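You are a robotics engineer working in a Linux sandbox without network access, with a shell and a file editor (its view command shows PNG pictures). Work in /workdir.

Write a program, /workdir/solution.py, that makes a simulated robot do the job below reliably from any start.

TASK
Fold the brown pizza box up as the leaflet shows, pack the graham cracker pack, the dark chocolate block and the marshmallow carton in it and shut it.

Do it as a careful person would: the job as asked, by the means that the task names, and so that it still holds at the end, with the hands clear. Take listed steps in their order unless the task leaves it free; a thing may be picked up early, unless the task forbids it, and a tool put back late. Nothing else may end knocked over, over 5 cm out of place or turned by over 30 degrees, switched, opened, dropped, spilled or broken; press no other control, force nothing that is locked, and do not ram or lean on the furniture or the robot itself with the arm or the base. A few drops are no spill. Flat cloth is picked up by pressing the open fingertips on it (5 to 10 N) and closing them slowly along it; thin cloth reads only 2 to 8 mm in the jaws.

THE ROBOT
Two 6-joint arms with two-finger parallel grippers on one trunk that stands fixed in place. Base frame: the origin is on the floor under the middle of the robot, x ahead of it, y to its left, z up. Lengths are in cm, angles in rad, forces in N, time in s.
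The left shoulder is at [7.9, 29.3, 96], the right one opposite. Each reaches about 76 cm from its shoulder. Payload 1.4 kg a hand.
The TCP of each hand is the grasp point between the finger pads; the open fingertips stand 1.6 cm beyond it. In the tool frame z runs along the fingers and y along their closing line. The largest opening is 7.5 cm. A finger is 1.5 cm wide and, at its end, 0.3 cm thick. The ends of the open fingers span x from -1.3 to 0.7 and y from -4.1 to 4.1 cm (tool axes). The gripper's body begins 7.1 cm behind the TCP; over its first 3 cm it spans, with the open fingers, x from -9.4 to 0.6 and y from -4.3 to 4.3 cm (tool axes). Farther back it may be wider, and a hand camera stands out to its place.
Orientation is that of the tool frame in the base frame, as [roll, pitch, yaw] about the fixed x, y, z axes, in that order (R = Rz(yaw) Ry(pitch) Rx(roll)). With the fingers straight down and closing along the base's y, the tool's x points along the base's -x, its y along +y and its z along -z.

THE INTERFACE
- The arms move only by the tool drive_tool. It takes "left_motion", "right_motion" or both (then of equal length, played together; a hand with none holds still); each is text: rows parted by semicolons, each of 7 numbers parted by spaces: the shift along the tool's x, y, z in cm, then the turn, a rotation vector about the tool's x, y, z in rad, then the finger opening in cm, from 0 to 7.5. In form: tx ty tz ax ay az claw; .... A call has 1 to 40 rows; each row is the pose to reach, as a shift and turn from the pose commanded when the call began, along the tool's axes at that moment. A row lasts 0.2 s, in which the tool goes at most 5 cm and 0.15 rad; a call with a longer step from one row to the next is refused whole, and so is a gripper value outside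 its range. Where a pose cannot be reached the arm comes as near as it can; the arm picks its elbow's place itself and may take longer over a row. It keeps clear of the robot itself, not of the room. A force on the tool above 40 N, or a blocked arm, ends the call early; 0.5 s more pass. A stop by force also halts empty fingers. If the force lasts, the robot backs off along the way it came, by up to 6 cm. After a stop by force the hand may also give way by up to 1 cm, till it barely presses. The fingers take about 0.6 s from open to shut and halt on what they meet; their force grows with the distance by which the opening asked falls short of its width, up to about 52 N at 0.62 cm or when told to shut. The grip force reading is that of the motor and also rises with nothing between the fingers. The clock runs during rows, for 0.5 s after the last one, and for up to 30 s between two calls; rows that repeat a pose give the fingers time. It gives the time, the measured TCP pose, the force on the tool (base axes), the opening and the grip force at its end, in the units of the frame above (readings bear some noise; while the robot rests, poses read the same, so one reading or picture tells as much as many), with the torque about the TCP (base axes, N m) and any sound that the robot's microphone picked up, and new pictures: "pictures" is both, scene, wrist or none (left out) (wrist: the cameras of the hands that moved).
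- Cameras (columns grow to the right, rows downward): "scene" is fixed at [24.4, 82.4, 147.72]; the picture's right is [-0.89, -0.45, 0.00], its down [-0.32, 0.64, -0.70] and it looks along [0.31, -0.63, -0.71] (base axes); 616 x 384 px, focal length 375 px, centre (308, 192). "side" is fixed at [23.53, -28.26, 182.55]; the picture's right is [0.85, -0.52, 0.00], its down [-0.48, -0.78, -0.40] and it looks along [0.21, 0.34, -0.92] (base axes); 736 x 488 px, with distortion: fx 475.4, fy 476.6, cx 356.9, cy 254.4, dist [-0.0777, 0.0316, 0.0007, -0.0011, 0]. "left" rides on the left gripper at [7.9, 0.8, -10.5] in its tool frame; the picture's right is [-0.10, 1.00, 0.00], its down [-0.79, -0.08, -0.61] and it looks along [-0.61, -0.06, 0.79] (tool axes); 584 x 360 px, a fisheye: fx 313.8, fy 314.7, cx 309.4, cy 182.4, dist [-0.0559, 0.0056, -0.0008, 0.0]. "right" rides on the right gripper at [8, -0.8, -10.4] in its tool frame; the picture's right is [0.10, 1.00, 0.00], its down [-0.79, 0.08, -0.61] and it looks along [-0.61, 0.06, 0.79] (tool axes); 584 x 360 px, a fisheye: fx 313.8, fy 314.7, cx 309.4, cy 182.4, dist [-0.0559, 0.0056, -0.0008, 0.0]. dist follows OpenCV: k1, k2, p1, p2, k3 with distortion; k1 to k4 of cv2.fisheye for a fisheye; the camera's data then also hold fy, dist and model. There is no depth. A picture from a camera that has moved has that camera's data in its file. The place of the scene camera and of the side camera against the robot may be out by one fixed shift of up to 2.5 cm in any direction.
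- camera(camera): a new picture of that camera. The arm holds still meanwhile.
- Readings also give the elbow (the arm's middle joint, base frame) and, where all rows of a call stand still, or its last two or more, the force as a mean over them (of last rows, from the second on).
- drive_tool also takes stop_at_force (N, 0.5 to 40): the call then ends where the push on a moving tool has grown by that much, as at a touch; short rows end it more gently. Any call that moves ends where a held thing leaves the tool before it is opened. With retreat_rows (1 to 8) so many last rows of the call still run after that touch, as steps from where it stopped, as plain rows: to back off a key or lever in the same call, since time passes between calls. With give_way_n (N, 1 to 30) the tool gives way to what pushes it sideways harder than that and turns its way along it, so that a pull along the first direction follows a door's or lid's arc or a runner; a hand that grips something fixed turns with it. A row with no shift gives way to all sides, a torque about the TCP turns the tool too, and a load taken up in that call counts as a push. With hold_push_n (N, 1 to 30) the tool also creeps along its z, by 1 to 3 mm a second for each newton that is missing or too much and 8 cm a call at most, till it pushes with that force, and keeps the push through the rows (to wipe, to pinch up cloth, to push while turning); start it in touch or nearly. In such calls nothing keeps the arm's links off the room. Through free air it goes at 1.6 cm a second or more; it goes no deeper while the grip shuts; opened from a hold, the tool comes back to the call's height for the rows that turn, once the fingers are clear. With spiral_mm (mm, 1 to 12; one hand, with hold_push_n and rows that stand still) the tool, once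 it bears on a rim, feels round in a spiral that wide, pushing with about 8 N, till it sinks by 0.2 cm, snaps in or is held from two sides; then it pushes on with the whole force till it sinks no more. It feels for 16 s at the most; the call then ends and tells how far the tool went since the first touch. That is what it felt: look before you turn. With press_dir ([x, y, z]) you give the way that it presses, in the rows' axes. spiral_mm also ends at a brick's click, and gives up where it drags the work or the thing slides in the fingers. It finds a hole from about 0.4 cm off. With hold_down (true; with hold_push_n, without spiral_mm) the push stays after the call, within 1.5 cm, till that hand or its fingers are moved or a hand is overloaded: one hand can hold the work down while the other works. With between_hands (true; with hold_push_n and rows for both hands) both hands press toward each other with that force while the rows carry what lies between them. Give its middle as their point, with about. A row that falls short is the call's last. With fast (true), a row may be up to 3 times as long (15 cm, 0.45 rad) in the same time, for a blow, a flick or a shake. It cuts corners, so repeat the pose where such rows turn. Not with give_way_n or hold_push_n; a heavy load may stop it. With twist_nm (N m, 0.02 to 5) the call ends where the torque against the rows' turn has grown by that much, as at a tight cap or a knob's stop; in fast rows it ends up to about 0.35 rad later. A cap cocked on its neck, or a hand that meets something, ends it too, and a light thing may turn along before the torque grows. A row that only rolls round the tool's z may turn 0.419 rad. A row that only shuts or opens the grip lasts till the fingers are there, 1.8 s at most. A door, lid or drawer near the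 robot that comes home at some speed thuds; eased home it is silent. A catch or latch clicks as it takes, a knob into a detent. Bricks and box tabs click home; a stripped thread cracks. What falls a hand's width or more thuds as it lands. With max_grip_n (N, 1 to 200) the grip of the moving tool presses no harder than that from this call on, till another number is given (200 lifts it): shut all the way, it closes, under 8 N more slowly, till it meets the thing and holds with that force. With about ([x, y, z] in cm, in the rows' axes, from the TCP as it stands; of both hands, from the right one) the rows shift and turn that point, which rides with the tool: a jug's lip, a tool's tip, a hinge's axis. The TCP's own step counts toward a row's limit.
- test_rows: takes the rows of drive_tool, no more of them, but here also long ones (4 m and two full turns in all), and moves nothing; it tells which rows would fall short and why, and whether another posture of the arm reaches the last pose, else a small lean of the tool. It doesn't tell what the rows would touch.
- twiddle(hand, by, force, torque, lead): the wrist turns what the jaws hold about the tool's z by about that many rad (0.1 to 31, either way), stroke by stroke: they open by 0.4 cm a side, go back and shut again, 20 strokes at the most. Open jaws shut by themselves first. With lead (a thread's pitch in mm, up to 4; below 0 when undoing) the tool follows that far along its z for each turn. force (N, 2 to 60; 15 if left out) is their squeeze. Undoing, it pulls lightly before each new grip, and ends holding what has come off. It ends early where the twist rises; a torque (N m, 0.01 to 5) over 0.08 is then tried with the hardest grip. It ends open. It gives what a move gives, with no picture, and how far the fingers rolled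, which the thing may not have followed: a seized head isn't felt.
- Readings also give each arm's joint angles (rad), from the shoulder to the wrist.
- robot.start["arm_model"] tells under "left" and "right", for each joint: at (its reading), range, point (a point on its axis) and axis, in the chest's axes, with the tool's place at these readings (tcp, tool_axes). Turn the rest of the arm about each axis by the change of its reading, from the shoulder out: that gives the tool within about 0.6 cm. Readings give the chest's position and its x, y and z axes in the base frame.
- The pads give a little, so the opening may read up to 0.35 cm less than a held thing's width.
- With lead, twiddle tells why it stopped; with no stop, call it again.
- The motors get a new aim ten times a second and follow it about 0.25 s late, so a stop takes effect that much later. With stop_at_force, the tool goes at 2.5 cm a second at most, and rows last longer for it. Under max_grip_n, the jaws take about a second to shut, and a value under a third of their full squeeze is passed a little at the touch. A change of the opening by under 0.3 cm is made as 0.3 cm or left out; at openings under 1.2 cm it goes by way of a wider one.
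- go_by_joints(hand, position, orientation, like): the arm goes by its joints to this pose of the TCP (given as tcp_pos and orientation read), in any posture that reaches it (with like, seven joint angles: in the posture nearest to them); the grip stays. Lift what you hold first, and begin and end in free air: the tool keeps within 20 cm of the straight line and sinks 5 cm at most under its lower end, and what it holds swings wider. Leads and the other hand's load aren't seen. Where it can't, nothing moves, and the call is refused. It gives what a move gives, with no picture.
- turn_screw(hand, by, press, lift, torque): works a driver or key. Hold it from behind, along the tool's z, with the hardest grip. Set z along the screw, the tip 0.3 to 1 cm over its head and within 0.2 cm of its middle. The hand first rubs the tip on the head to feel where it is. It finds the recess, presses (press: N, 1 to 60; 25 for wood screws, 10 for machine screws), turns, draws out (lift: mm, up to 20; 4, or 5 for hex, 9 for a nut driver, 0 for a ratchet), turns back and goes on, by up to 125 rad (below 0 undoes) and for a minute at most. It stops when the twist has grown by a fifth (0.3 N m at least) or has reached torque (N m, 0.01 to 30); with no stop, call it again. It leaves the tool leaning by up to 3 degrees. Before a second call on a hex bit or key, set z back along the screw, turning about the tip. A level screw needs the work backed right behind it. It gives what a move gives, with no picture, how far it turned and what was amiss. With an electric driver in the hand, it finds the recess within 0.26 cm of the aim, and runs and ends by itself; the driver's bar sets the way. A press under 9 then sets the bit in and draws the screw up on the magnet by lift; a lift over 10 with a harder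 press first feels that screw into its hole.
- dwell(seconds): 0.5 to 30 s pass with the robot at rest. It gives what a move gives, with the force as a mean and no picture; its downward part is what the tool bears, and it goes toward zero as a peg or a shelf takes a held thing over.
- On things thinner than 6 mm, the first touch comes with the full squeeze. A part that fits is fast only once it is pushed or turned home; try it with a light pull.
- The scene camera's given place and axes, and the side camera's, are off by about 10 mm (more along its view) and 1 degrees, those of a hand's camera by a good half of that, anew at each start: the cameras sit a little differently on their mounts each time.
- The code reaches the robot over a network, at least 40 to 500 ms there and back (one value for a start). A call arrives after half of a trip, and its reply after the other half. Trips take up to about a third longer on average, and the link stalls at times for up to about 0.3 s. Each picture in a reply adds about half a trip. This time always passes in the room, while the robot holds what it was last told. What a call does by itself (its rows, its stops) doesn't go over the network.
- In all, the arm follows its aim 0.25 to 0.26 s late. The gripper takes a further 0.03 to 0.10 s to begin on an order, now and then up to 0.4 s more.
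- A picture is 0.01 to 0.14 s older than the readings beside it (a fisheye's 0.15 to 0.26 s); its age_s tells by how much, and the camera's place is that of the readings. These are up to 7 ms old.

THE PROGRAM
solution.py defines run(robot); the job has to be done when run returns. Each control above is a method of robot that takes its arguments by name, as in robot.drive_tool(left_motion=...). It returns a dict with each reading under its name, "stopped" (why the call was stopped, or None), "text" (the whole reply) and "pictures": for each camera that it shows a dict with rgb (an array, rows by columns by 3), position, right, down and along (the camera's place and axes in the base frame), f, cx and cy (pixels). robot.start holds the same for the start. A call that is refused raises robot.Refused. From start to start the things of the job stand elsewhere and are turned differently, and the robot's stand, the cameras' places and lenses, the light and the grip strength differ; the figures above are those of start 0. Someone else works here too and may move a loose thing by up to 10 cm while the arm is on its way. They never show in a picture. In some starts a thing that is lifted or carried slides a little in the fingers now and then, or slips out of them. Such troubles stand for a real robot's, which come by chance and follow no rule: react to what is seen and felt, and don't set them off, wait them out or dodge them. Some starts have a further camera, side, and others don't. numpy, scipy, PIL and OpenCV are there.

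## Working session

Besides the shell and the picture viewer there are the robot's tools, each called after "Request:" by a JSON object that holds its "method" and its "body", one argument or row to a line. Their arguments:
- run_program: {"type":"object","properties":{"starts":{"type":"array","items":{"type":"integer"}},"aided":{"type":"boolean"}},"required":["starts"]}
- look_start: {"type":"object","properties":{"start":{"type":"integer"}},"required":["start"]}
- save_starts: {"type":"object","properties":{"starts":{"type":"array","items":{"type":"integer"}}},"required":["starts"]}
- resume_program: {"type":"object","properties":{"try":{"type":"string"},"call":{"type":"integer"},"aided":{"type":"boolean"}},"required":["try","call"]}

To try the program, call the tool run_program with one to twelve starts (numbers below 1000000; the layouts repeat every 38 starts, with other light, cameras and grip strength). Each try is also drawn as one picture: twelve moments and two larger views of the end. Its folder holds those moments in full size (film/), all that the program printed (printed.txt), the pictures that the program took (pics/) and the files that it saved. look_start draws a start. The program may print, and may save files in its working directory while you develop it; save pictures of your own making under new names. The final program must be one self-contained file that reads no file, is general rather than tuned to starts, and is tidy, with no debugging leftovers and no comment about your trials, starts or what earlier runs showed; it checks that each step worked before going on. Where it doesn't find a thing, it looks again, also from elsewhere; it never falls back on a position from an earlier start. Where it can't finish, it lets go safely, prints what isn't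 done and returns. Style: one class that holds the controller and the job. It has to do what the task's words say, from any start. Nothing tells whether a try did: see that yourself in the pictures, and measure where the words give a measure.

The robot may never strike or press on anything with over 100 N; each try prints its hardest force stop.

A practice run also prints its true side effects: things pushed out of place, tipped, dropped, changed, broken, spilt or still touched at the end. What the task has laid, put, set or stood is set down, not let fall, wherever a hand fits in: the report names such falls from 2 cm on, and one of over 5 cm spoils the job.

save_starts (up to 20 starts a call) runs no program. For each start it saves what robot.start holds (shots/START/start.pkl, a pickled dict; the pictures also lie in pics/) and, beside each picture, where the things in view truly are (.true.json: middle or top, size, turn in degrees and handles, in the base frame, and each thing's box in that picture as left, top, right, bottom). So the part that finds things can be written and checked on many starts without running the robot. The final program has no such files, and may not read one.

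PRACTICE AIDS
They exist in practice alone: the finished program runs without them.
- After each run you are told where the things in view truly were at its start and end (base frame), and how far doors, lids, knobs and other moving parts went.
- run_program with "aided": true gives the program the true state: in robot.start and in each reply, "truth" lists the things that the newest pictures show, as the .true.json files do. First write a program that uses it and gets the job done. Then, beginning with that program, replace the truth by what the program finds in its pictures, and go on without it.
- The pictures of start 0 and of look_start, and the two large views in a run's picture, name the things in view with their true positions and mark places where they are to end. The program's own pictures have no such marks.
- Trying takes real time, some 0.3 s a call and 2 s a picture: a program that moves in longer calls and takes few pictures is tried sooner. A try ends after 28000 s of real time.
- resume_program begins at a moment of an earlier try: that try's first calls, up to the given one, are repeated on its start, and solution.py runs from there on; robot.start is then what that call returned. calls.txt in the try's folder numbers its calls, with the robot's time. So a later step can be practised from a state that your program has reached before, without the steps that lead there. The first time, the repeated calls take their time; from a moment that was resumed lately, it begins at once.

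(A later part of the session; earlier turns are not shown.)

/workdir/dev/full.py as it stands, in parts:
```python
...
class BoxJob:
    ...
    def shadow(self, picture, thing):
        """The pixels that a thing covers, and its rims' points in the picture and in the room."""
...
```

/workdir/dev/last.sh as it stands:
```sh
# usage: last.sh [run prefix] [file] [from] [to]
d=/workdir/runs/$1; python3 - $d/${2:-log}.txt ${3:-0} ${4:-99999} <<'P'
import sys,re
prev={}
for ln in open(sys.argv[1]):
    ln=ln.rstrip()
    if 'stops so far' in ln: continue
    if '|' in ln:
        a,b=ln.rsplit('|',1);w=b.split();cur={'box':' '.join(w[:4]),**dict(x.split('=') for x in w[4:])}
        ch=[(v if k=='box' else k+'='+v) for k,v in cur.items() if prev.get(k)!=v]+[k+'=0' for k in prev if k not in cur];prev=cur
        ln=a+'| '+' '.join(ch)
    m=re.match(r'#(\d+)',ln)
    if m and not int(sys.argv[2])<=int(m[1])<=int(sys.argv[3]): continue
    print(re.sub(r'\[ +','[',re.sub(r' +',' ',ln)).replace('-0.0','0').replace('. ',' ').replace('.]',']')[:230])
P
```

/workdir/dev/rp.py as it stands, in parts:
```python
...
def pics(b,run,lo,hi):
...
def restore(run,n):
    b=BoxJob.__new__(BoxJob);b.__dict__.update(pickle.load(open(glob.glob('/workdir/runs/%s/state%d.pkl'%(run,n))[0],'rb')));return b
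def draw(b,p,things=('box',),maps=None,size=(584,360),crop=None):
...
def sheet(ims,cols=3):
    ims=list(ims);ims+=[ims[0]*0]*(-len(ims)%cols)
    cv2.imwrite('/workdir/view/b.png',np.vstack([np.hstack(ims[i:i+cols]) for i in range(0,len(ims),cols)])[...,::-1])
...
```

```bash
cd /workdir; bash dev/last.sh 082_start31 log 560 | cut -c1-220; echo; bash dev/last.sh 082_start1 log 720 | cut -c1-220
```

```text
#581 seen e[-0.3 -0.1 0] | 41.4 8.0 y1 t0 bw=33 l=7 nW=85 lf=-12
#581 slide b [44 5 0.6] left t=1531/2962
#601 seen e[-0.2 -0.2 0.2] | 44.1 5.0 y34 t0 bw=32
#601 twist fW c2 l t=1589/3051
#627 seen e[-0.2 0 -0.1] bw-10 l+13 lf-9 | 43.7 4.7 y35 t0 ns=90 bw=38 l=9 nW=84 fW=89
#627 twist lf c4 l t=1672/3291
#653 seen e[-0.1 0 -0.6] | 43.5 4.4 y36 t0 ns=89 bw=6 l=14 lf=54
#653 carry dcb c0 r t=1741/3420
#665 located dcb[-0.3 -3.8 1.1] t0 e[0 0 -0.4] [104, 47]
#665 carry mc c0 r t=1770/3454
#684 sought mc [43.6 4.6 0.6] [43.6, 4.5, 75.6] -144.0 0
#684 located mc OUT[0.1 0.4 1.3] t0 dcb[-0.3 -4.3 1.1] t0 e[0.0 0 -0.5] [138, 0, 47, 81, 0, 88, 0, 0, 0, 32, 28]
#684 carry mc c0 l t=1816/3510
#705 sought mc [43.8 3.6 0.6] [43.9, 3.7, 75.6] -144.0 0
#705 located mc OUT[-0.3 -0.4 1.3] t0 dcb[-0.2 -4.9 1.1] t0 e[0 0.0 -0.2] [158, 0, 28, 75, 0, 105, 0, 31, 28]
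#705 carry mc c0 r t=1880/3593
#724 sought mc [43.3 4.2 0.6] [43.6, 4.3, 75.6] -143.0 0
#724 located mc OUT[-0.4 0.4 1.3] t0 dcb[-0.2 -4.7 1.1] t0 e[0.1 -0.1 -0.5] [161, 0, 42, 132, 0, 147, 0, 32, 28]
#724 carry mc c0 l t=1919/3654
#745 sought mc [44.4 3.8 0.6] [44.4, 3.8, 75.6] 36.0 0
#745 located mc OUT[0.2 -0.5 1.3] t0 dcb[-0.2 -4.8 1.1] t0 e[0.1 0 -0.4] [82, 0, 32, 110, 0, 96, 0, 33, 28]
#745 carry mc c0 l t=1983/3737
#766 sought mc [44.1 3.7 0.6] [44.1, 3.8, 75.6] 36.0 0
#766 located mc OUT[-0 -0.7 1.3] t0 dcb[-0.1 -5.2 1.1] t0 e[-0.1 -0.1 -0.4] [86, 0, 26, 92, 0, 150, -12, 33, 28]
#766 carry mc c0 r t=2041/3813
#785 sought mc [43.4 4.2 0.6] [43.5, 4.3, 75.6] 36.0 0
#785 located mc OUT[-0.3 0.3 1.3] t0 dcb[-0.1 -5.2 1.1] t0 e[0.0 -0.1 -0.5] [80, 0, 24, 164, 0, 118, 0, 31, 38]
#786 END t=2086/3875 18 | 43.8 4.3 y36 t0

#737 seen e[-0.3 0.0 -0.8] ns-3 fbe-3 bw+18 l-21 lf+70 dcb[-0.4 1.7]3 mc[-0.4 1.7]2 gcp[-0.6 1.9]1 [232, 271, 215, 241, -75, -60] | 47.0 2.5 y32 t0 nbe=89 fbe=89 wt=82 iw=97 bw=83 l=61 lf=-2
#737 shut_lid l c4 l t=1905/3725
#769 seen e[-0.1 -0.2 -0.4] ns-4 nbe-4 fbe-5 bw+3 l-3 fW+3 lf+32 dcb[-0.5 1.7]3 mc[-0.5 1.7]2 gcp[-0.8 1.9]1 [225, 237, 247, 261, -42, 218] | 47.0 2.7 y32 t0 nW=91 fW=90 lf=7
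#769 shut_lid l c4 l t=2007/3907
#801 seen e[-0.1 -0.4 -0.1] nbe-5 fbe-6 fW+5 lf+36 dcb[-0.4 1.6]2 mc[-0.4 1.5]2 gcp[-0.6 1.7]1 | 46.9 3.3 y32 t0
#801 shut_lid l c5 l t=2106/4117
#833 seen e[-0.2 -0.5 -0.2] nbe-6 fbe-7 fW+5 dcb[-0.1 1.2]3 mc[-0.1 1.2]2 gcp[-0.3 1.3]1 | 46.6 3.7 y32 t0 nW=90
#833 shut_lid l c39 l t=2203/4452
#842 TROUBLE no free way for the right arm ['shut_lid:1826', 'tuck_flap:1833', 'hover:62'] | 46.5 3.7 y32 t0 bw=88 l=91 fW=89 lf=-5
#856 seen e[-0.1 -0.4 -0.1] nbe-8 fbe-8 fW+6 lf-5 dcb[-0.1 1 ]2 mc[-0.1 1 ]2 gcp[-0.3 1.1]1 | 46.5 3.8 y32 t0 bw=83 l=60 lf=-2
#860 END t=2323/4715 21 | 
```

```bash
cd /workdir; for s in 29 0 2 6 7 8; do echo == $s; grep -h "TROUBLE\|>> stopped\|END" runs/082_start$s/log.txt | cut -c1-330; grep " t=" runs/082_start$s/log.txt | awk '{printf "%s:%s:%s ", substr($2,1,5),$3,$4}' | sed 's/slide:b:[^ ]*/S/g'; echo; done
```

```text
== 29
#215   TROUBLE the left fingers have missed the card ['raise_flap:1281', 'pinch:696'] | 36.4 14.4 y-1 t0 ns=76 fs=11 nfe=-1 nbe=-1
#430   >> stopped in row 7 (right hand): the held thing left the tool; the commanded pose is now the measured one
#624   TROUBLE the box is not where it was ['slide:1895', 'take_wall:1349', 'hover:62'] | 41.9 11.5 y34 t0 ns=89 fs=89 nfe=90 ffe=90 nbe=84 fbe=88 fw=90 wt=81 iw=98 bw=38 l=10 nW=86 fW=91 lf=-9
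#771 END t=2246/4178 22 | 40.3 6.1 y17 t0 ns=90 fs=90 nfe=90 ffe=90 nbe=90 fbe=90 fw=90 wt=81 iw=98 bw=88 l=94 nW=88 fW=91 lf=86
carry:gcp:c1 start:ns:c0 raise:ns:c3 S start:fs:c7 S start:fs:c5 S raise:fs:c12 raise:fs:cinf creas:ns:c0 creas:fs:c2 start:iw:c2 fold_:nfe:c2 fold_:ffe:c3 roll_:fw:c1 lock_:iw:c1 fold_:nbe:c4 fold_:fbe:c3 start:lf:c0 raise:bw:c5 twist:nW:c5 S twist:fW:c3 S S twist:lf:c1 S carry:dcb:c0 carry:mc:c0 carry:gcp:c0 shut_:l:c3 END:t=2246/4178:22 
== 0
#711   TROUBLE the graham cracker pack is not in the fingers as it should be ['carry:1664', 'check_grip:1684'] | 42.4 -2.6 y16 t0 ns=89 fs=89 nfe=90 ffe=90 nbe=87 fbe=87 fw=90 wt=80 iw=99 bw=17 l=15 nW=87 fW=90 lf=65
#774 END t=1957/3828 22 | 42.5 -2.7 y16 t0 ns=90 fs=90 nfe=90 ffe=90 nbe=90 fbe=90 fw=90 wt=80 iw=99 bw=90 l=92 nW=88 fW=90 lf=88
carry:gcp:c0 carry:mc:c0 start:ns:c0 S raise:ns:c5 start:fs:c1 S S raise:fs:c7 creas:ns:c0 creas:fs:c2 start:iw:c1 fold_:nfe:c2 fold_:ffe:c2 roll_:fw:c1 lock_:iw:c1 S fold_:nbe:c7 fold_:fbe:c4 start:lf:c0 raise:bw:c5 S S S twist:nW:c3 twist:nW:c1 twist:fW:c3 twist:lf:c1 carry:dcb:c1 carry:mc:c0 carry:gcp:c0 carry:gcp:c0 shut_:l:c1 END:t=1957/3828:22 
== 2
#681 END t=1768/3515 22 | 40.7 9.2 y30 t0 ns=89 fs=89 nfe=90 ffe=90 nbe=89 fbe=89 fw=90 wt=81 iw=98 bw=87 l=88 nW=88 fW=88 lf=91
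carry:gcp:c0 carry:mc:c0 start:ns:c0 S raise:ns:c4 start:fs:c3 S raise:fs:c7 creas:ns:c0 creas:fs:c2 start:iw:c0 fold_:nfe:c2 S fold_:ffe:c4 roll_:fw:c1 lock_:iw:c1 fold_:nbe:c3 fold_:fbe:c4 start:lf:c0 raise:bw:c5 twist:nW:c6 S twist:fW:c2 twist:lf:c1 carry:dcb:c0 carry:mc:c0 carry:gcp:c0 shut_:l:c4 END:t=1768/3515:22 
== 6
#632   TROUBLE the graham cracker pack is not in the fingers as it should be ['carry:1664', 'check_grip:1684'] | 42.9 7.3 y10 t0 ns=89 fs=89 nfe=90 ffe=90 nbe=88 fbe=89 fw=90 wt=80 iw=99 bw=20 l=9 nW=86 fW=90 lf=67
#634   >> stopped in row 3 (right hand): the force on the tool changed by as much as was asked; the commanded pose now lies on the row's line, as far along as the tool got
#698 END t=2031/3767 22 | 43.0 7.1 y10 t0 ns=90 fs=90 nfe=90 ffe=90 nbe=90 fbe=90 fw=90 wt=80 iw=99 bw=90 l=92 nW=88 fW=90 lf=88
carry:mc:c0 start:ns:c1 S raise:ns:c3 start:fs:c2 raise:fs:c10 creas:ns:c0 creas:fs:c1 start:iw:c0 fold_:nfe:c2 fold_:ffe:c2 roll_:fw:c2 lock_:iw:c2 fold_:nbe:c3 fold_:fbe:c3 start:lf:c0 raise:bw:c5 S S twist:nW:c6 S twist:fW:c2 S twist:lf:c1 carry:dcb:c0 carry:mc:c0 carry:gcp:c0 carry:gcp:c0 shut_:l:c4 END:t=2031/3767:22 
== 7
#47   TROUBLE the graham cracker pack is not in the fingers as it should be ['carry:1664', 'check_grip:1684'] | 30.1 7.0 y30 t0 
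#721 END t=1794/3501 22 | 43.6 6.9 y9 t0 ns=90 fs=90 nfe=90 ffe=90 nbe=90 fbe=90 fw=90 wt=80 iw=99 bw=89 l=93 nW=88 fW=89 lf=87
carry:gcp:c0 carry:gcp:c0 carry:mc:c0 start:ns:c3 S raise:ns:c6 start:fs:c0 S raise:fs:c6 creas:ns:c0 creas:fs:c1 start:iw:c0 fold_:nfe:c2 S fold_:ffe:c2 roll_:fw:c1 lock_:iw:c1 fold_:nbe:c3 fold_:fbe:c3 start:lf:c0 raise:bw:c5 S twist:nW:c5 S twist:fW:c1 S twist:lf:c1 carry:dcb:c0 carry:mc:c0 carry:gcp:c1 shut_:l:c4 END:t=1794/3501:22 
== 8
#689 END t=1877/3559 22 | 43.1 6.7 y34 t0 ns=90 fs=90 nfe=90 ffe=90 nbe=90 fbe=90 fw=90 wt=81 iw=98 bw=90 l=92 nW=88 fW=90 lf=88
carry:mc:c0 carry:dcb:c0 start:ns:c0 raise:ns:c4 start:fs:c5 S raise:fs:c7 creas:ns:c0 creas:fs:c2 start:iw:c1 fold_:nfe:c2 fold_:ffe:c2 roll_:fw:c0 lock_:iw:c1 fold_:nbe:c3 fold_:fbe:c3 start:lf:c0 raise:bw:c5 S S twist:nW:c5 S twist:fW:c2 twist:lf:c3 carry:dcb:c0 carry:mc:c0 carry:gcp:c0 shut_:l:c3 END:t=1877/3559:22 
```

```bash
cd /workdir; for s in 29 31 0 1 2 6 7 8; do echo $s $(stat -c %y runs/082_start$s/state*.pkl | sort | sed -n '1p;$p' | cut -c12-19) $(stat -c %y runs/082_start$s/film.png | cut -c12-19); done; stat -c %y dev/full.py; bash dev/last.sh 082_start1 log 640 737 | cut -c1-200;  bash dev/last.sh 082_start1 moves 704 769 | cut -c1-150
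```

```text
29 09:06:53 10:13:42 00:00:00
31 09:07:13 10:09:17 00:00:00
0 09:07:00 10:08:26 00:00:00
1 09:07:05 10:21:04 00:00:00
2 09:06:32 10:02:42 00:00:00
6 09:06:38 10:06:53 00:00:00
7 09:07:01 10:02:59 00:00:00
8 09:06:43 10:03:27 00:00:00
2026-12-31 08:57:32.157201018 +0000
#643 seen e[-0.1 -0.4 -0.4] | 46.0 5.0 y34 t0 bw=19 l=10 lf=67
#643 carry dcb c0 r t=1657/3329
#655 located dcb[-0.4 -3.8 1.1] t0 e[0.2 -0.4 -0.5] [101, 45]
#655 carry mc c0 r t=1687/3367
#667 located dcb[-0.4 -4.5 1.1] t0 mc[-0.2 0.3 1.6] t0 e[0.1 -0.4 0.1] [182, 37, 44]
#667 carry gcp c0 r t=1717/3405
#688 sought gcp [25.6 -24.3 1.3] [25.9, -23.8, 75.1] -106.0 0
#688 located gcp OUT[-33.3 -12.1 1.1] t0 dcb[-0.4 -4.3 1.1] t0 mc[-0.2 0.6 1.6] t0 e[0.1 -0.4 0.1] [103, 0, 24, 39, 177, 0, 157, 0, 48, 31]
#688 carry gcp c1 r t=1766/3466
#700 located gcp[0.1 5.5 1.4] t0 dcb[-0.4 -4.5 1.1] t0 mc[-0.1 -0.6 1.6] t0 e[0.1 -0.3 0.0] [143, 34, 24, 24]
#700 shut_lid l c6 l t=1794/3504
#737 seen e[-0.3 0.0 -0.8] ns-3 fbe-3 bw+18 l-21 lf+70 dcb[-0.4 1.7]3 mc[-0.4 1.7]2 gcp[-0.6 1.9]1 [232, 271, 215, 241, -75, -60] | 47.0 2.5 y32 t0 nbe=89 fbe=89 wt=82 iw=97 bw=83 l=61 lf=-2
#737 shut_lid l c4 l t=1905/3725
#705 l glance -35 [0 0 0] e[-0.2 -0.4 0.2]
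#706 l shut_lid [0 32 5.4] at [0.2 32.3 5.7] F 0 0 2 g2.00 | 
#707 l shut_lid [0 29.5 5.4] at [0.1 30 5.5] F -1 3 1 g2.00 | 46.4 4.5 y34 t0 l=10 lf=78
#708 l shut_lid [0 21.6 16.5] at [-0.2 21.8 16.2] F -1 0 -2 g2.00 | 46.5 4.2 y33 t0 l=14 lf=67
#709 l shut_lid [0 11.7 18.9] at [-0.2 11.8 19 ] F -3 1 0 g2.92 | l=20
#710 l shut_lid [0 5.6 16.6] at [-0.1 5.8 16.6] F -2 1 0 g4.02 | bw=87 l=21
#711 l shut_lid [0 4 13] at [-0 3.7 14 ] F 0 0 2 g6.02 | fbe=90 bw=90 l=32
#712 l shut_lid [0 4.2 10.3] at [-0 3.9 10.9] F -1 0 2 g6.64 | nbe=90 l=44
#713 l shut_lid [0 4.9 8.5] at [0.2 4.3 9.3] F 0 0 3 g6.64 | l=52
#714 r shut_lid [0 -13.7 5.5] at [0.1 -13.8 5.8] F -9 -1 2 g0.00 | 
#716 r glance -40 [0 0 0] e[-0.7 1.2 3.2] fbe-5 l+14 lf+66
#717 r tuck_flap [0 -7.9 17.3] at [-0.2 -7.9 17.8] F -4 -3 -1 g6.78 | 46.8 3.0 y31 t0 lf=3
#718 r tuck_flap [0 -9.4 13 ] at [-0.1 -9.6 12.8] F 0 1 0 g6.18 | l=68
#719 r tuck_flap [0 -8.5 9.8] at [-0.5 -7.5 9.3] F 0 0 1 g5.29 | l=78
#720 r tuck_flap [0 -7.2 8.8] at [-0.4 -5.5 8.7] F 2 1 2 g4.70 | l=80
#721 r tuck_flap [0 -7.6 7.3] at [-0.4 -5.7 7.8] F 1 1 2 g4.70 | l=84
#722 r tuck_flap [0 -7.9 6.4] at [-0.4 -5.9 6.8] F -1 0 1 g4.67 | l=87
#723 r tuck_flap [0 -3.8 8.8] at [-0.6 -3.2 8.2] F 1 1 2 g7.48 | 47.0 2.6 y31 t0 l=88 lf=-4
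#724 r tuck_flap [0 -3.8 5.8] at [0.4 -3 8.1] F -5 0 14 g7.45 L7/0.18 | wt=82 l=89 lf=-35
#726 l withdraw [0.8 7.4 14 ] at [0.8 7.5 13.6] F -1 -1 -3 g6.62 | 47.0 2.5 y32 t0 iw=97 bw=89 l=92 lf=-43
#727 r tuck_flap [0 -3.8 7.8] at [0.3 -3 8.3] F -8 -3 0 g7.48 | l=91 lf=-10
#728 r withdraw [-0.2 -6.6 14 ] at [-0.2 -6.5 13.7] F 7 4 0 g7.51 | nbe=89 fbe=89 bw=86 l=74 lf=-5
#737 seen e[-0.3 0.0 -0.8] ns-3 fbe-3 bw+18 l-21 lf+70 dcb[-0.4 1.7]3 mc[-0.4 1.7]2 gcp[-0.6 1.9]1 [232, 271, 215, 241, -75, -60] | bw=83 l=61 lf=-2
#737 shut_lid l c4 l t=1905/3725
#739 r glance 35 [0.1 -0.3 0.3] e[-0.2 -0.3 -0.5] ns-3 fbe-4 bw+17 l-22 lf+69 dcb[-0.5 2 ]3 mc[-0.5 2 ]2 gcp[-0.7 2.2]1
#740 r shut_lid [0 -9.7 3.5] at [-0.1 -9.7 3.2] F 8 1 -2 g0.00 | 
#742 l glance -56 [0 0 0] e[-0.2 -0.3 -0.5] ns-3 fbe-4 bw+17 l-22 lf+69 dcb[-0.5 2 ]3 mc[-0.5 2 ]2 gcp[-0.7 2.2]1
#743 l shut_lid [0 3.9 11.2] at [-0 4.2 11.4] F -2 1 1 g1.97 | 
#744 l shut_lid [0 1.4 11.2] at [0 1.7 11.1] F -2 1 0 g1.97 | bw=84 l=63
#745 l shut_lid [0 4.9 8.4] at [0.2 2.4 11.4] F 2 -3 5 g6.40 | 47.0 2.6 y32 t0 bw=86 l=80 nW=91 fW=90 lf=-6
#746 r shut_lid [0 -13.7 5.5] at [0 -13.9 5.9] F -7 0 0 g0.00 | bw=87 l=85
#748 r glance -34 [0 0 0] e[-0.2 -0.4 -0.5] ns-3 fbe-4 bw+4 l-20 fW+3 lf+73 dcb[-0.4 2.1]3 mc[-0.5 2 ]2 gcp[-0.7 2.2]1
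#749 r tuck_flap [0 -7.9 17.4] at [-0 -7.8 17.7] F -2 -2 0 g6.83 | l=80
#750 r tuck_flap [0 -9.4 13.1] at [-0.1 -9.6 13.2] F -3 -2 1 g6.21 | l=81
#751 r tuck_flap [0 -8.5 9.8] at [-0.9 -7.6 9.4] F 0 0 0 g5.21 | l=83
#752 r tuck_flap [0 -7.2 8.8] at [-0.7 -5.4 8.7] F -1 1 1 g4.51 | l=84
#753 r tuck_flap [0 -7.6 7.3] at [-0.6 -5.6 7.5] F 1 0 0 g4.51 | l=88
#754 r tuck_flap [0 -7.9 6.4] at [-0.7 -6 6.6] F 0 0 2 g4.81 | bw=88 l=91
#755 r tuck_flap [0 -3.8 8.8] at [-0.7 -3.8 8 ] F -1 -1 0 g7.51 | nbe=90 l=90 lf=7
#756 r tuck_flap [0 -3.8 5.8] at [-0.8 -3.8 6.9] F -3 -3 14 g7.51 | l=89 lf=30
#758 l withdraw [0.6 5.4 14 ] at [0.4 5.4 13.8] F 0 1 -2 g6.48 | 47.0 2.7 y31 t0 bw=90 l=88 lf=29
#759 r tuck_flap [0 -3.8 7.8] at [0.1 -4.1 7.5] F 0 -1 -1 g7.51 | 47.0 2.7 y32 t0 bw=88 l=90 lf=18
#760 r withdraw [0.1 -4.7 14 ] at [0.1 -4.8 13.6] F -1 -1 -3 g7.51 | nbe=89 bw=86 l=74 lf=9
#769 seen e[-0.1 -0.2 -0.4] ns-4 nbe-4 fbe-5 bw+3 l-3 fW+3 lf+32 dcb[-0.5 1.7]3 mc[-0.5 1.7]2 gcp[-0.8 1.9]1 [225, 237, 247, 261, -42, 218] | bw=83 l=
#769 shut_lid l c4 l t=2007/3907
```

```bash
cd /workdir; cat > dev/t66.py <<'P'
from rp import *
run='082_start31';b=restore(run,684);P=pics(b,run,666,706)
print([(p['nc'],p['name']) for p in P])
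H=[p for p in P if p['name'] in HANDS][2:6]
sheet([draw(b,p,('marshmallow carton',)) for p in H[:3]]+[draw(b,p,('marshmallow carton',),'marshmallow carton') for p in H[:3]])
for p in H[:3]:
    m=b.shadow(p,'marshmallow carton')[0]>0;s=p['smooth'][m];l=np.log(s+6);warm=l[:,0]-l[:,2];lush=l[:,1]-(l[:,0]+l[:,2])/2
    print(p['nc'],m.sum(),np.median(s,0),np.percentile(np.degrees(np.arctan2(lush,warm)),[10,50,90]),np.percentile(np.hypot(lush,warm),[10,50,90])*100,(p['marshmallow carton'][m]>0).mean(),p['table'].mean())
P
cd dev; python3 t66.py
```

```text
[(667, 'right'), (672, 'right'), (677, 'right'), (679, 'right'), (681, 'right'), (683, 'scene'), (684, 'side'), (686, 'left'), (691, 'left'), (697, 'right'), (700, 'right'), (702, 'right'), (704, 'scene'), (705, 'side')]
677 3379 [253.7 250.7 251.7] [-75.9 -41.2  -5.5] [ 0.   1.  15.9] 0.04439183190292986 0.4745433789954338
679 4786 [253.7 251.  251.3] [-75.9 -40.2  10.3] [ 0.   1.1 10.2] 0.02423735896364396 0.3801274733637747
681 3727 [253.5 250.6 251.4] [-74.7 -41.   -0.9] [ 0.1  0.9 11.8] 0.0158304266165817 0.35967941400304415
```

```bash
cd /workdir/dev; cat > t67.py <<'P'
from rp import *
A=cv2.imread('/workdir/view/b.png')[...,::-1][:360]
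run='082_start1';b=restore(run,700);P=pics(b,run,700,737)
print([(p['nc'],p['name']) for p in P])
ims=[draw(b,p,()) for p in P if p['nc'] in(702,705,716)]
sheet([A[:,:584],A[:,584:1168],A[:,1168:]]+ims)
P
python3 t67.py; cd ..; sed -n 700,717p runs/082_start1/calls.txt | tr '\n' ';'; bash dev/last.sh 082_start1 moves 700 705 | cut -c1-150; for s in 2 8 6; do echo == $s; bash dev/last.sh 082_start$s moves | grep -A22 "shut_lid l c" | cut -c1-130; done
```

```text
[(700, 'right'), (702, 'right'), (705, 'left'), (716, 'right'), (731, 'scene'), (732, 'side'), (734, 'left'), (737, 'right')]
700 1794.3 s camera;701 1802.3 s drive_tool;702 1802.4 s camera;703 1804.4 s drive_tool;704 1806.7 s drive_tool;705 1806.8 s camera;706 1808.0 s drive_tool;707 1809.5 s drive_tool;708 1812.7 s drive_tool;709 1815.4 s drive_tool;710 1817.4 s drive_tool;711 1819.1 s drive_tool;712 1821.0 s drive_tool;713 1822.5 s drive_tool;714 1823.8 s drive_tool;715 1828.7 s drive_tool;716 1828.9 s camera;717 1830.9 s drive_tool;#700 located gcp[0.1 5.5 1.4] t0 dcb[-0.4 -4.5 1.1] t0 mc[-0.1 -0.6 1.6] t0 e[0.1 -0.3 0.0] [143, 34, 24, 24]
#700 shut_lid l c6 l t=1794/3504
#702 r glance 68 [-0.3 -0 0.1] e[-0.2 -0.4 0.2]
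#703 r shut_lid [0 -9.7 3.5] at [-0.1 -9.7 3.2] F 4 1 -2 g0.00 | 
#705 l glance -35 [0 0 0] e[-0.2 -0.4 0.2]
== 2
#643 shut_lid l c4 l t=1652/3305
#645 r glance 77 [0.1 -0.1 0 ] e[0.8 0.2 0.7] wt+3
#646 r shut_lid [0 -9.7 3.5] at [-0.2 -9.8 2.9] F 4 0 0 g0.00 | 
#648 l glance 190 [-0 -0 -0.3] e[0.8 0.2 0.3] wt+3
#649 l shut_lid [0 31.8 5.8] at [0.1 31.7 6.1] F 0 2 2 g2.00 | 
#650 l shut_lid [0 29.3 5.8] at [0.2 29.3 5.9] F -3 0 0 g1.97 | 42.9 6.3 y33 t0
#651 l shut_lid [0 21.1 16.8] at [-0.2 21.3 16.6] F 0 0 0 g2.00 | 43.0 6.2 y33 t0 l=14
#652 l shut_lid [0 11.6 18.9] at [-0.1 11.6 19 ] F -1 1 0 g2.87 | l=18
#653 l shut_lid [0 5.6 16.6] at [-0.1 5.5 16.5] F 0 0 0 g3.86 | bw=88 l=22
#654 l shut_lid [0 4 13] at [0.2 3.6 13.9] F 2 0 1 g6.00 | fbe=90 bw=90 l=34
#655 l shut_lid [0 4.2 10.3] at [0.2 3.6 11.1] F 0 0 2 g6.61 | 43.0 6.2 y32 t0 nbe=90 l=46
#656 l shut_lid [0 4.9 8.5] at [0.2 4 10.5] F -2 2 9 g6.58 | 
#657 r shut_lid [0 -13.7 5.5] at [0.1 -13.8 5.4] F 9 2 -2 g0.00 | 
#659 r glance 86 [0 -0.3 -0.4] e[0.8 0.6 2.0] nbe-5 fbe-4 wt+3 lf-18
#660 r tuck_flap [0 -7.9 17.3] at [-0.3 -10.4 19.1] F 2 -2 4 g6.84 | 42.9 5.9 y31 t0 nbe=89 fbe=89 bw=82 l=58 lf=85
#661 r tuck_flap [0 -9.4 13 ] at [-0.2 -11.8 13.8] F 1 -3 2 g6.18 | 42.6 6.6 y31 t0 bw=85 l=68 lf=84
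#662 r tuck_flap [0 -8.5 9.8] at [-0 -10.8 10.2] F 2 -4 2 g5.16 | 42.2 7.2 y31 t0 bw=86 l=72 lf=95
#663 r tuck_flap [0 -7.2 8.8] at [0.1 -9.7 9.3] F 2 -6 4 g4.47 | 42.2 7.4 y32 t0 l=73 lf=108
#664 r tuck_flap [0 -7.6 7.3] at [0.4 -9.8 7.9] F 2 -4 3 g4.73 | 42.2 7.6 y33 t0 l=76 lf=110
#665 r tuck_flap [0 -7.9 6.4] at [0.3 -10.1 6.6] F 2 -6 3 g4.73 | 42.2 7.7 y33 t0 l=80
#666 r tuck_flap [0 -3.8 8.8] at [0.3 -6.1 8 ] F 2 -1 2 g7.45 | 41.9 7.8 y32 t0 bw=87 l=83 lf=92
#667 r tuck_flap [0 -3.8 5.8] at [-0.3 -6.2 5.6] F 2 -3 7 g7.45 | 41.7 7.7 y30 t0 bw=88 l=90 lf=90
#669 l withdraw [0.1 8.8 14 ] at [0.1 8.9 13.8] F 2 0 -3 g6.61 | bw=87 l=91 nW=88 fW=88
== 8
#651 shut_lid l c3 l t=1760/3385
#653 r glance 84 [0.1 -0.1 -0 ] e[0.6 0.2 0.1] wt+3
#654 r shut_lid [0 -9.7 3.5] at [-0.2 -9.7 3 ] F 4 1 -1 g0.00 | 
#656 l glance 193 [0 0 -0.2] e[0.6 0.2 0] wt+3
#657 l shut_lid [0 31.5 6.6] at [0.4 31.5 6.7] F 0 2 0 g2.02 | 
#658 l shut_lid [0 29 6.6] at [0.1 29.1 6.6] F 0 3 0 g2.02 | 43.1 6.7 y34 t0 l=14
#659 l shut_lid [0 21.1 16.8] at [0 21.4 16.5] F 0 0 -1 g2.02 | l=19
#660 l shut_lid [0 11.6 18.9] at [-0.2 11.9 18.8] F -3 1 0 g2.92 | l=24
#661 l shut_lid [0 5.6 16.6] at [-0 5.8 16.6] F -2 0 1 g4.10 | bw=83 l=29
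#662 l shut_lid [0 4 13] at [0.1 3.7 13.7] F 0 1 3 g5.98 | fbe=90 bw=90 l=35
#663 l shut_lid [0 4.2 10.3] at [0.2 3.7 10.9] F 1 0 3 g6.59 | nbe=90 l=47
#664 l shut_lid [0 4.9 8.5] at [0.2 4.2 10.7] F -2 0 9 g6.55 | l=46
#665 r shut_lid [0 -13.7 5.5] at [0.3 -13.8 5.7] F -3 -1 -1 g0.00 | 
#667 r glance 85 [0.1 0 -0.2] e[0.7 0.4 -0.2] nbe-4 fbe-4 wt+3
#668 r tuck_flap [0 -7.9 17.5] at [0 -7.7 17.8] F 1 2 1 g6.80 | 
#669 r tuck_flap [0 -9.4 13.1] at [0 -9.3 13 ] F 1 2 0 g6.19 | l=60
#670 r tuck_flap [0 -8.5 9.8] at [-0 -8.4 9.8] F 1 0 2 g5.33 | l=67 lf=85
#671 r tuck_flap [0 -7.2 8.8] at [-0 -7.2 8.8] F 1 -2 1 g4.46 | l=70 nW=88 lf=113
#672 r tuck_flap [0 -7.6 7.3] at [-0 -7.4 7.2] F -3 -4 2 g4.79 | l=75 lf=112
#673 r tuck_flap [0 -7.9 6.4] at [-0 -7.6 6.4] F 3 -1 2 g4.79 | l=78 lf=108
#674 r tuck_flap [0 -3.8 8.8] at [-0.5 -3.5 8.2] F -3 -1 0 g7.49 | l=80 lf=96
#675 r tuck_flap [0 -3.8 5.8] at [-0.7 -3.8 5.5] F 0 1 9 g7.49 | l=92 lf=88
#677 l withdraw [0.1 6.6 14 ] at [-0.1 6.7 13.8] F 0 0 -3 g6.59 | ns=90
== 6
#659 shut_lid l c4 l t=1903/3555
#661 r glance 75 [0 -0.1 0.2] e[0.9 0.1 -0.5] wt+4 iw-3
#662 r shut_lid [0 -9.7 3.5] at [-0.3 -9.7 3.7] F -2 -1 1 g0.00 | 
#665 l glance 149 [-0.2 0 -0.1] e[0.7 0.1 -0.6] wt+4 iw-3
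#666 l shut_lid [0 31.4 6.7] at [0.2 31.6 6.8] F -1 0 2 g2.02 | 
#667 l shut_lid [0 28.9 6.7] at [0 29 6.5] F 1 2 0 g2.02 | 
#668 l shut_lid [0 21 16.9] at [-0 21.2 16.5] F -5 0 -2 g2.02 | l=13
#669 l shut_lid [0 11.6 18.9] at [-0.1 11.9 18.7] F -1 1 -1 g2.91 | l=17
#670 l shut_lid [0 5.6 16.6] at [-0.1 5.6 16.6] F -1 1 1 g4.10 | bw=90 l=21
#671 l shut_lid [0 4 13] at [0.1 3.6 13.8] F 0 0 2 g5.97 | 43.0 7.2 y11 t0 nbe=90 l=36
#672 l shut_lid [0 4.2 10.3] at [0.2 3.5 11.1] F -1 0 4 g6.60 | fbe=90 l=48
#673 l shut_lid [0 4.9 8.5] at [0.2 4 11 ] F -2 2 12 g6.53 | l=45
#674 r shut_lid [0 -13.7 5.5] at [0 -13.6 5.5] F 3 1 -1 g0.00 | 
#676 r glance 119 [0.2 -0.1 -0.6] e[0.9 0.3 -0.2] nbe-5 wt+4 iw-3
#677 r tuck_flap [0 -7.9 17.5] at [-0.1 -7.5 17.8] F 4 7 2 g6.92 | 42.9 7.1 y10 t0 l=46
#678 r tuck_flap [0 -9.5 13.1] at [0 -9.4 13.1] F 2 3 2 g6.32 | l=60 nW=87
#679 r tuck_flap [0 -8.5 9.8] at [-0.3 -8.5 9.1] F -2 -4 0 g5.42 | l=70 lf=84
#680 r tuck_flap [0 -7.2 8.8] at [-0.4 -7.3 8.3] F 1 -2 1 g4.49 | l=72 lf=113
#681 r tuck_flap [0 -7.6 7.3] at [-0.4 -7.3 7.4] F 0 -2 0 g4.79 | l=75 nW=88 lf=112
#682 r tuck_flap [0 -7.9 6.4] at [-0.3 -7.7 6.4] F -1 -2 2 g4.79 | l=79 lf=108
#683 r tuck_flap [0 -3.8 8.8] at [-0.5 -3.2 8.4] F -2 0 2 g7.50 | lf=97
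#684 r tuck_flap [0 -3.8 5.8] at [-1 -4.1 5.9] F -1 0 12 g7.50 | l=92 lf=88
#686 l withdraw [0.2 6.7 14 ] at [-0.2 6.8 13.7] F 2 0 -2 g6.58 | 43.0 7.1 y10 t0 ns=90
```

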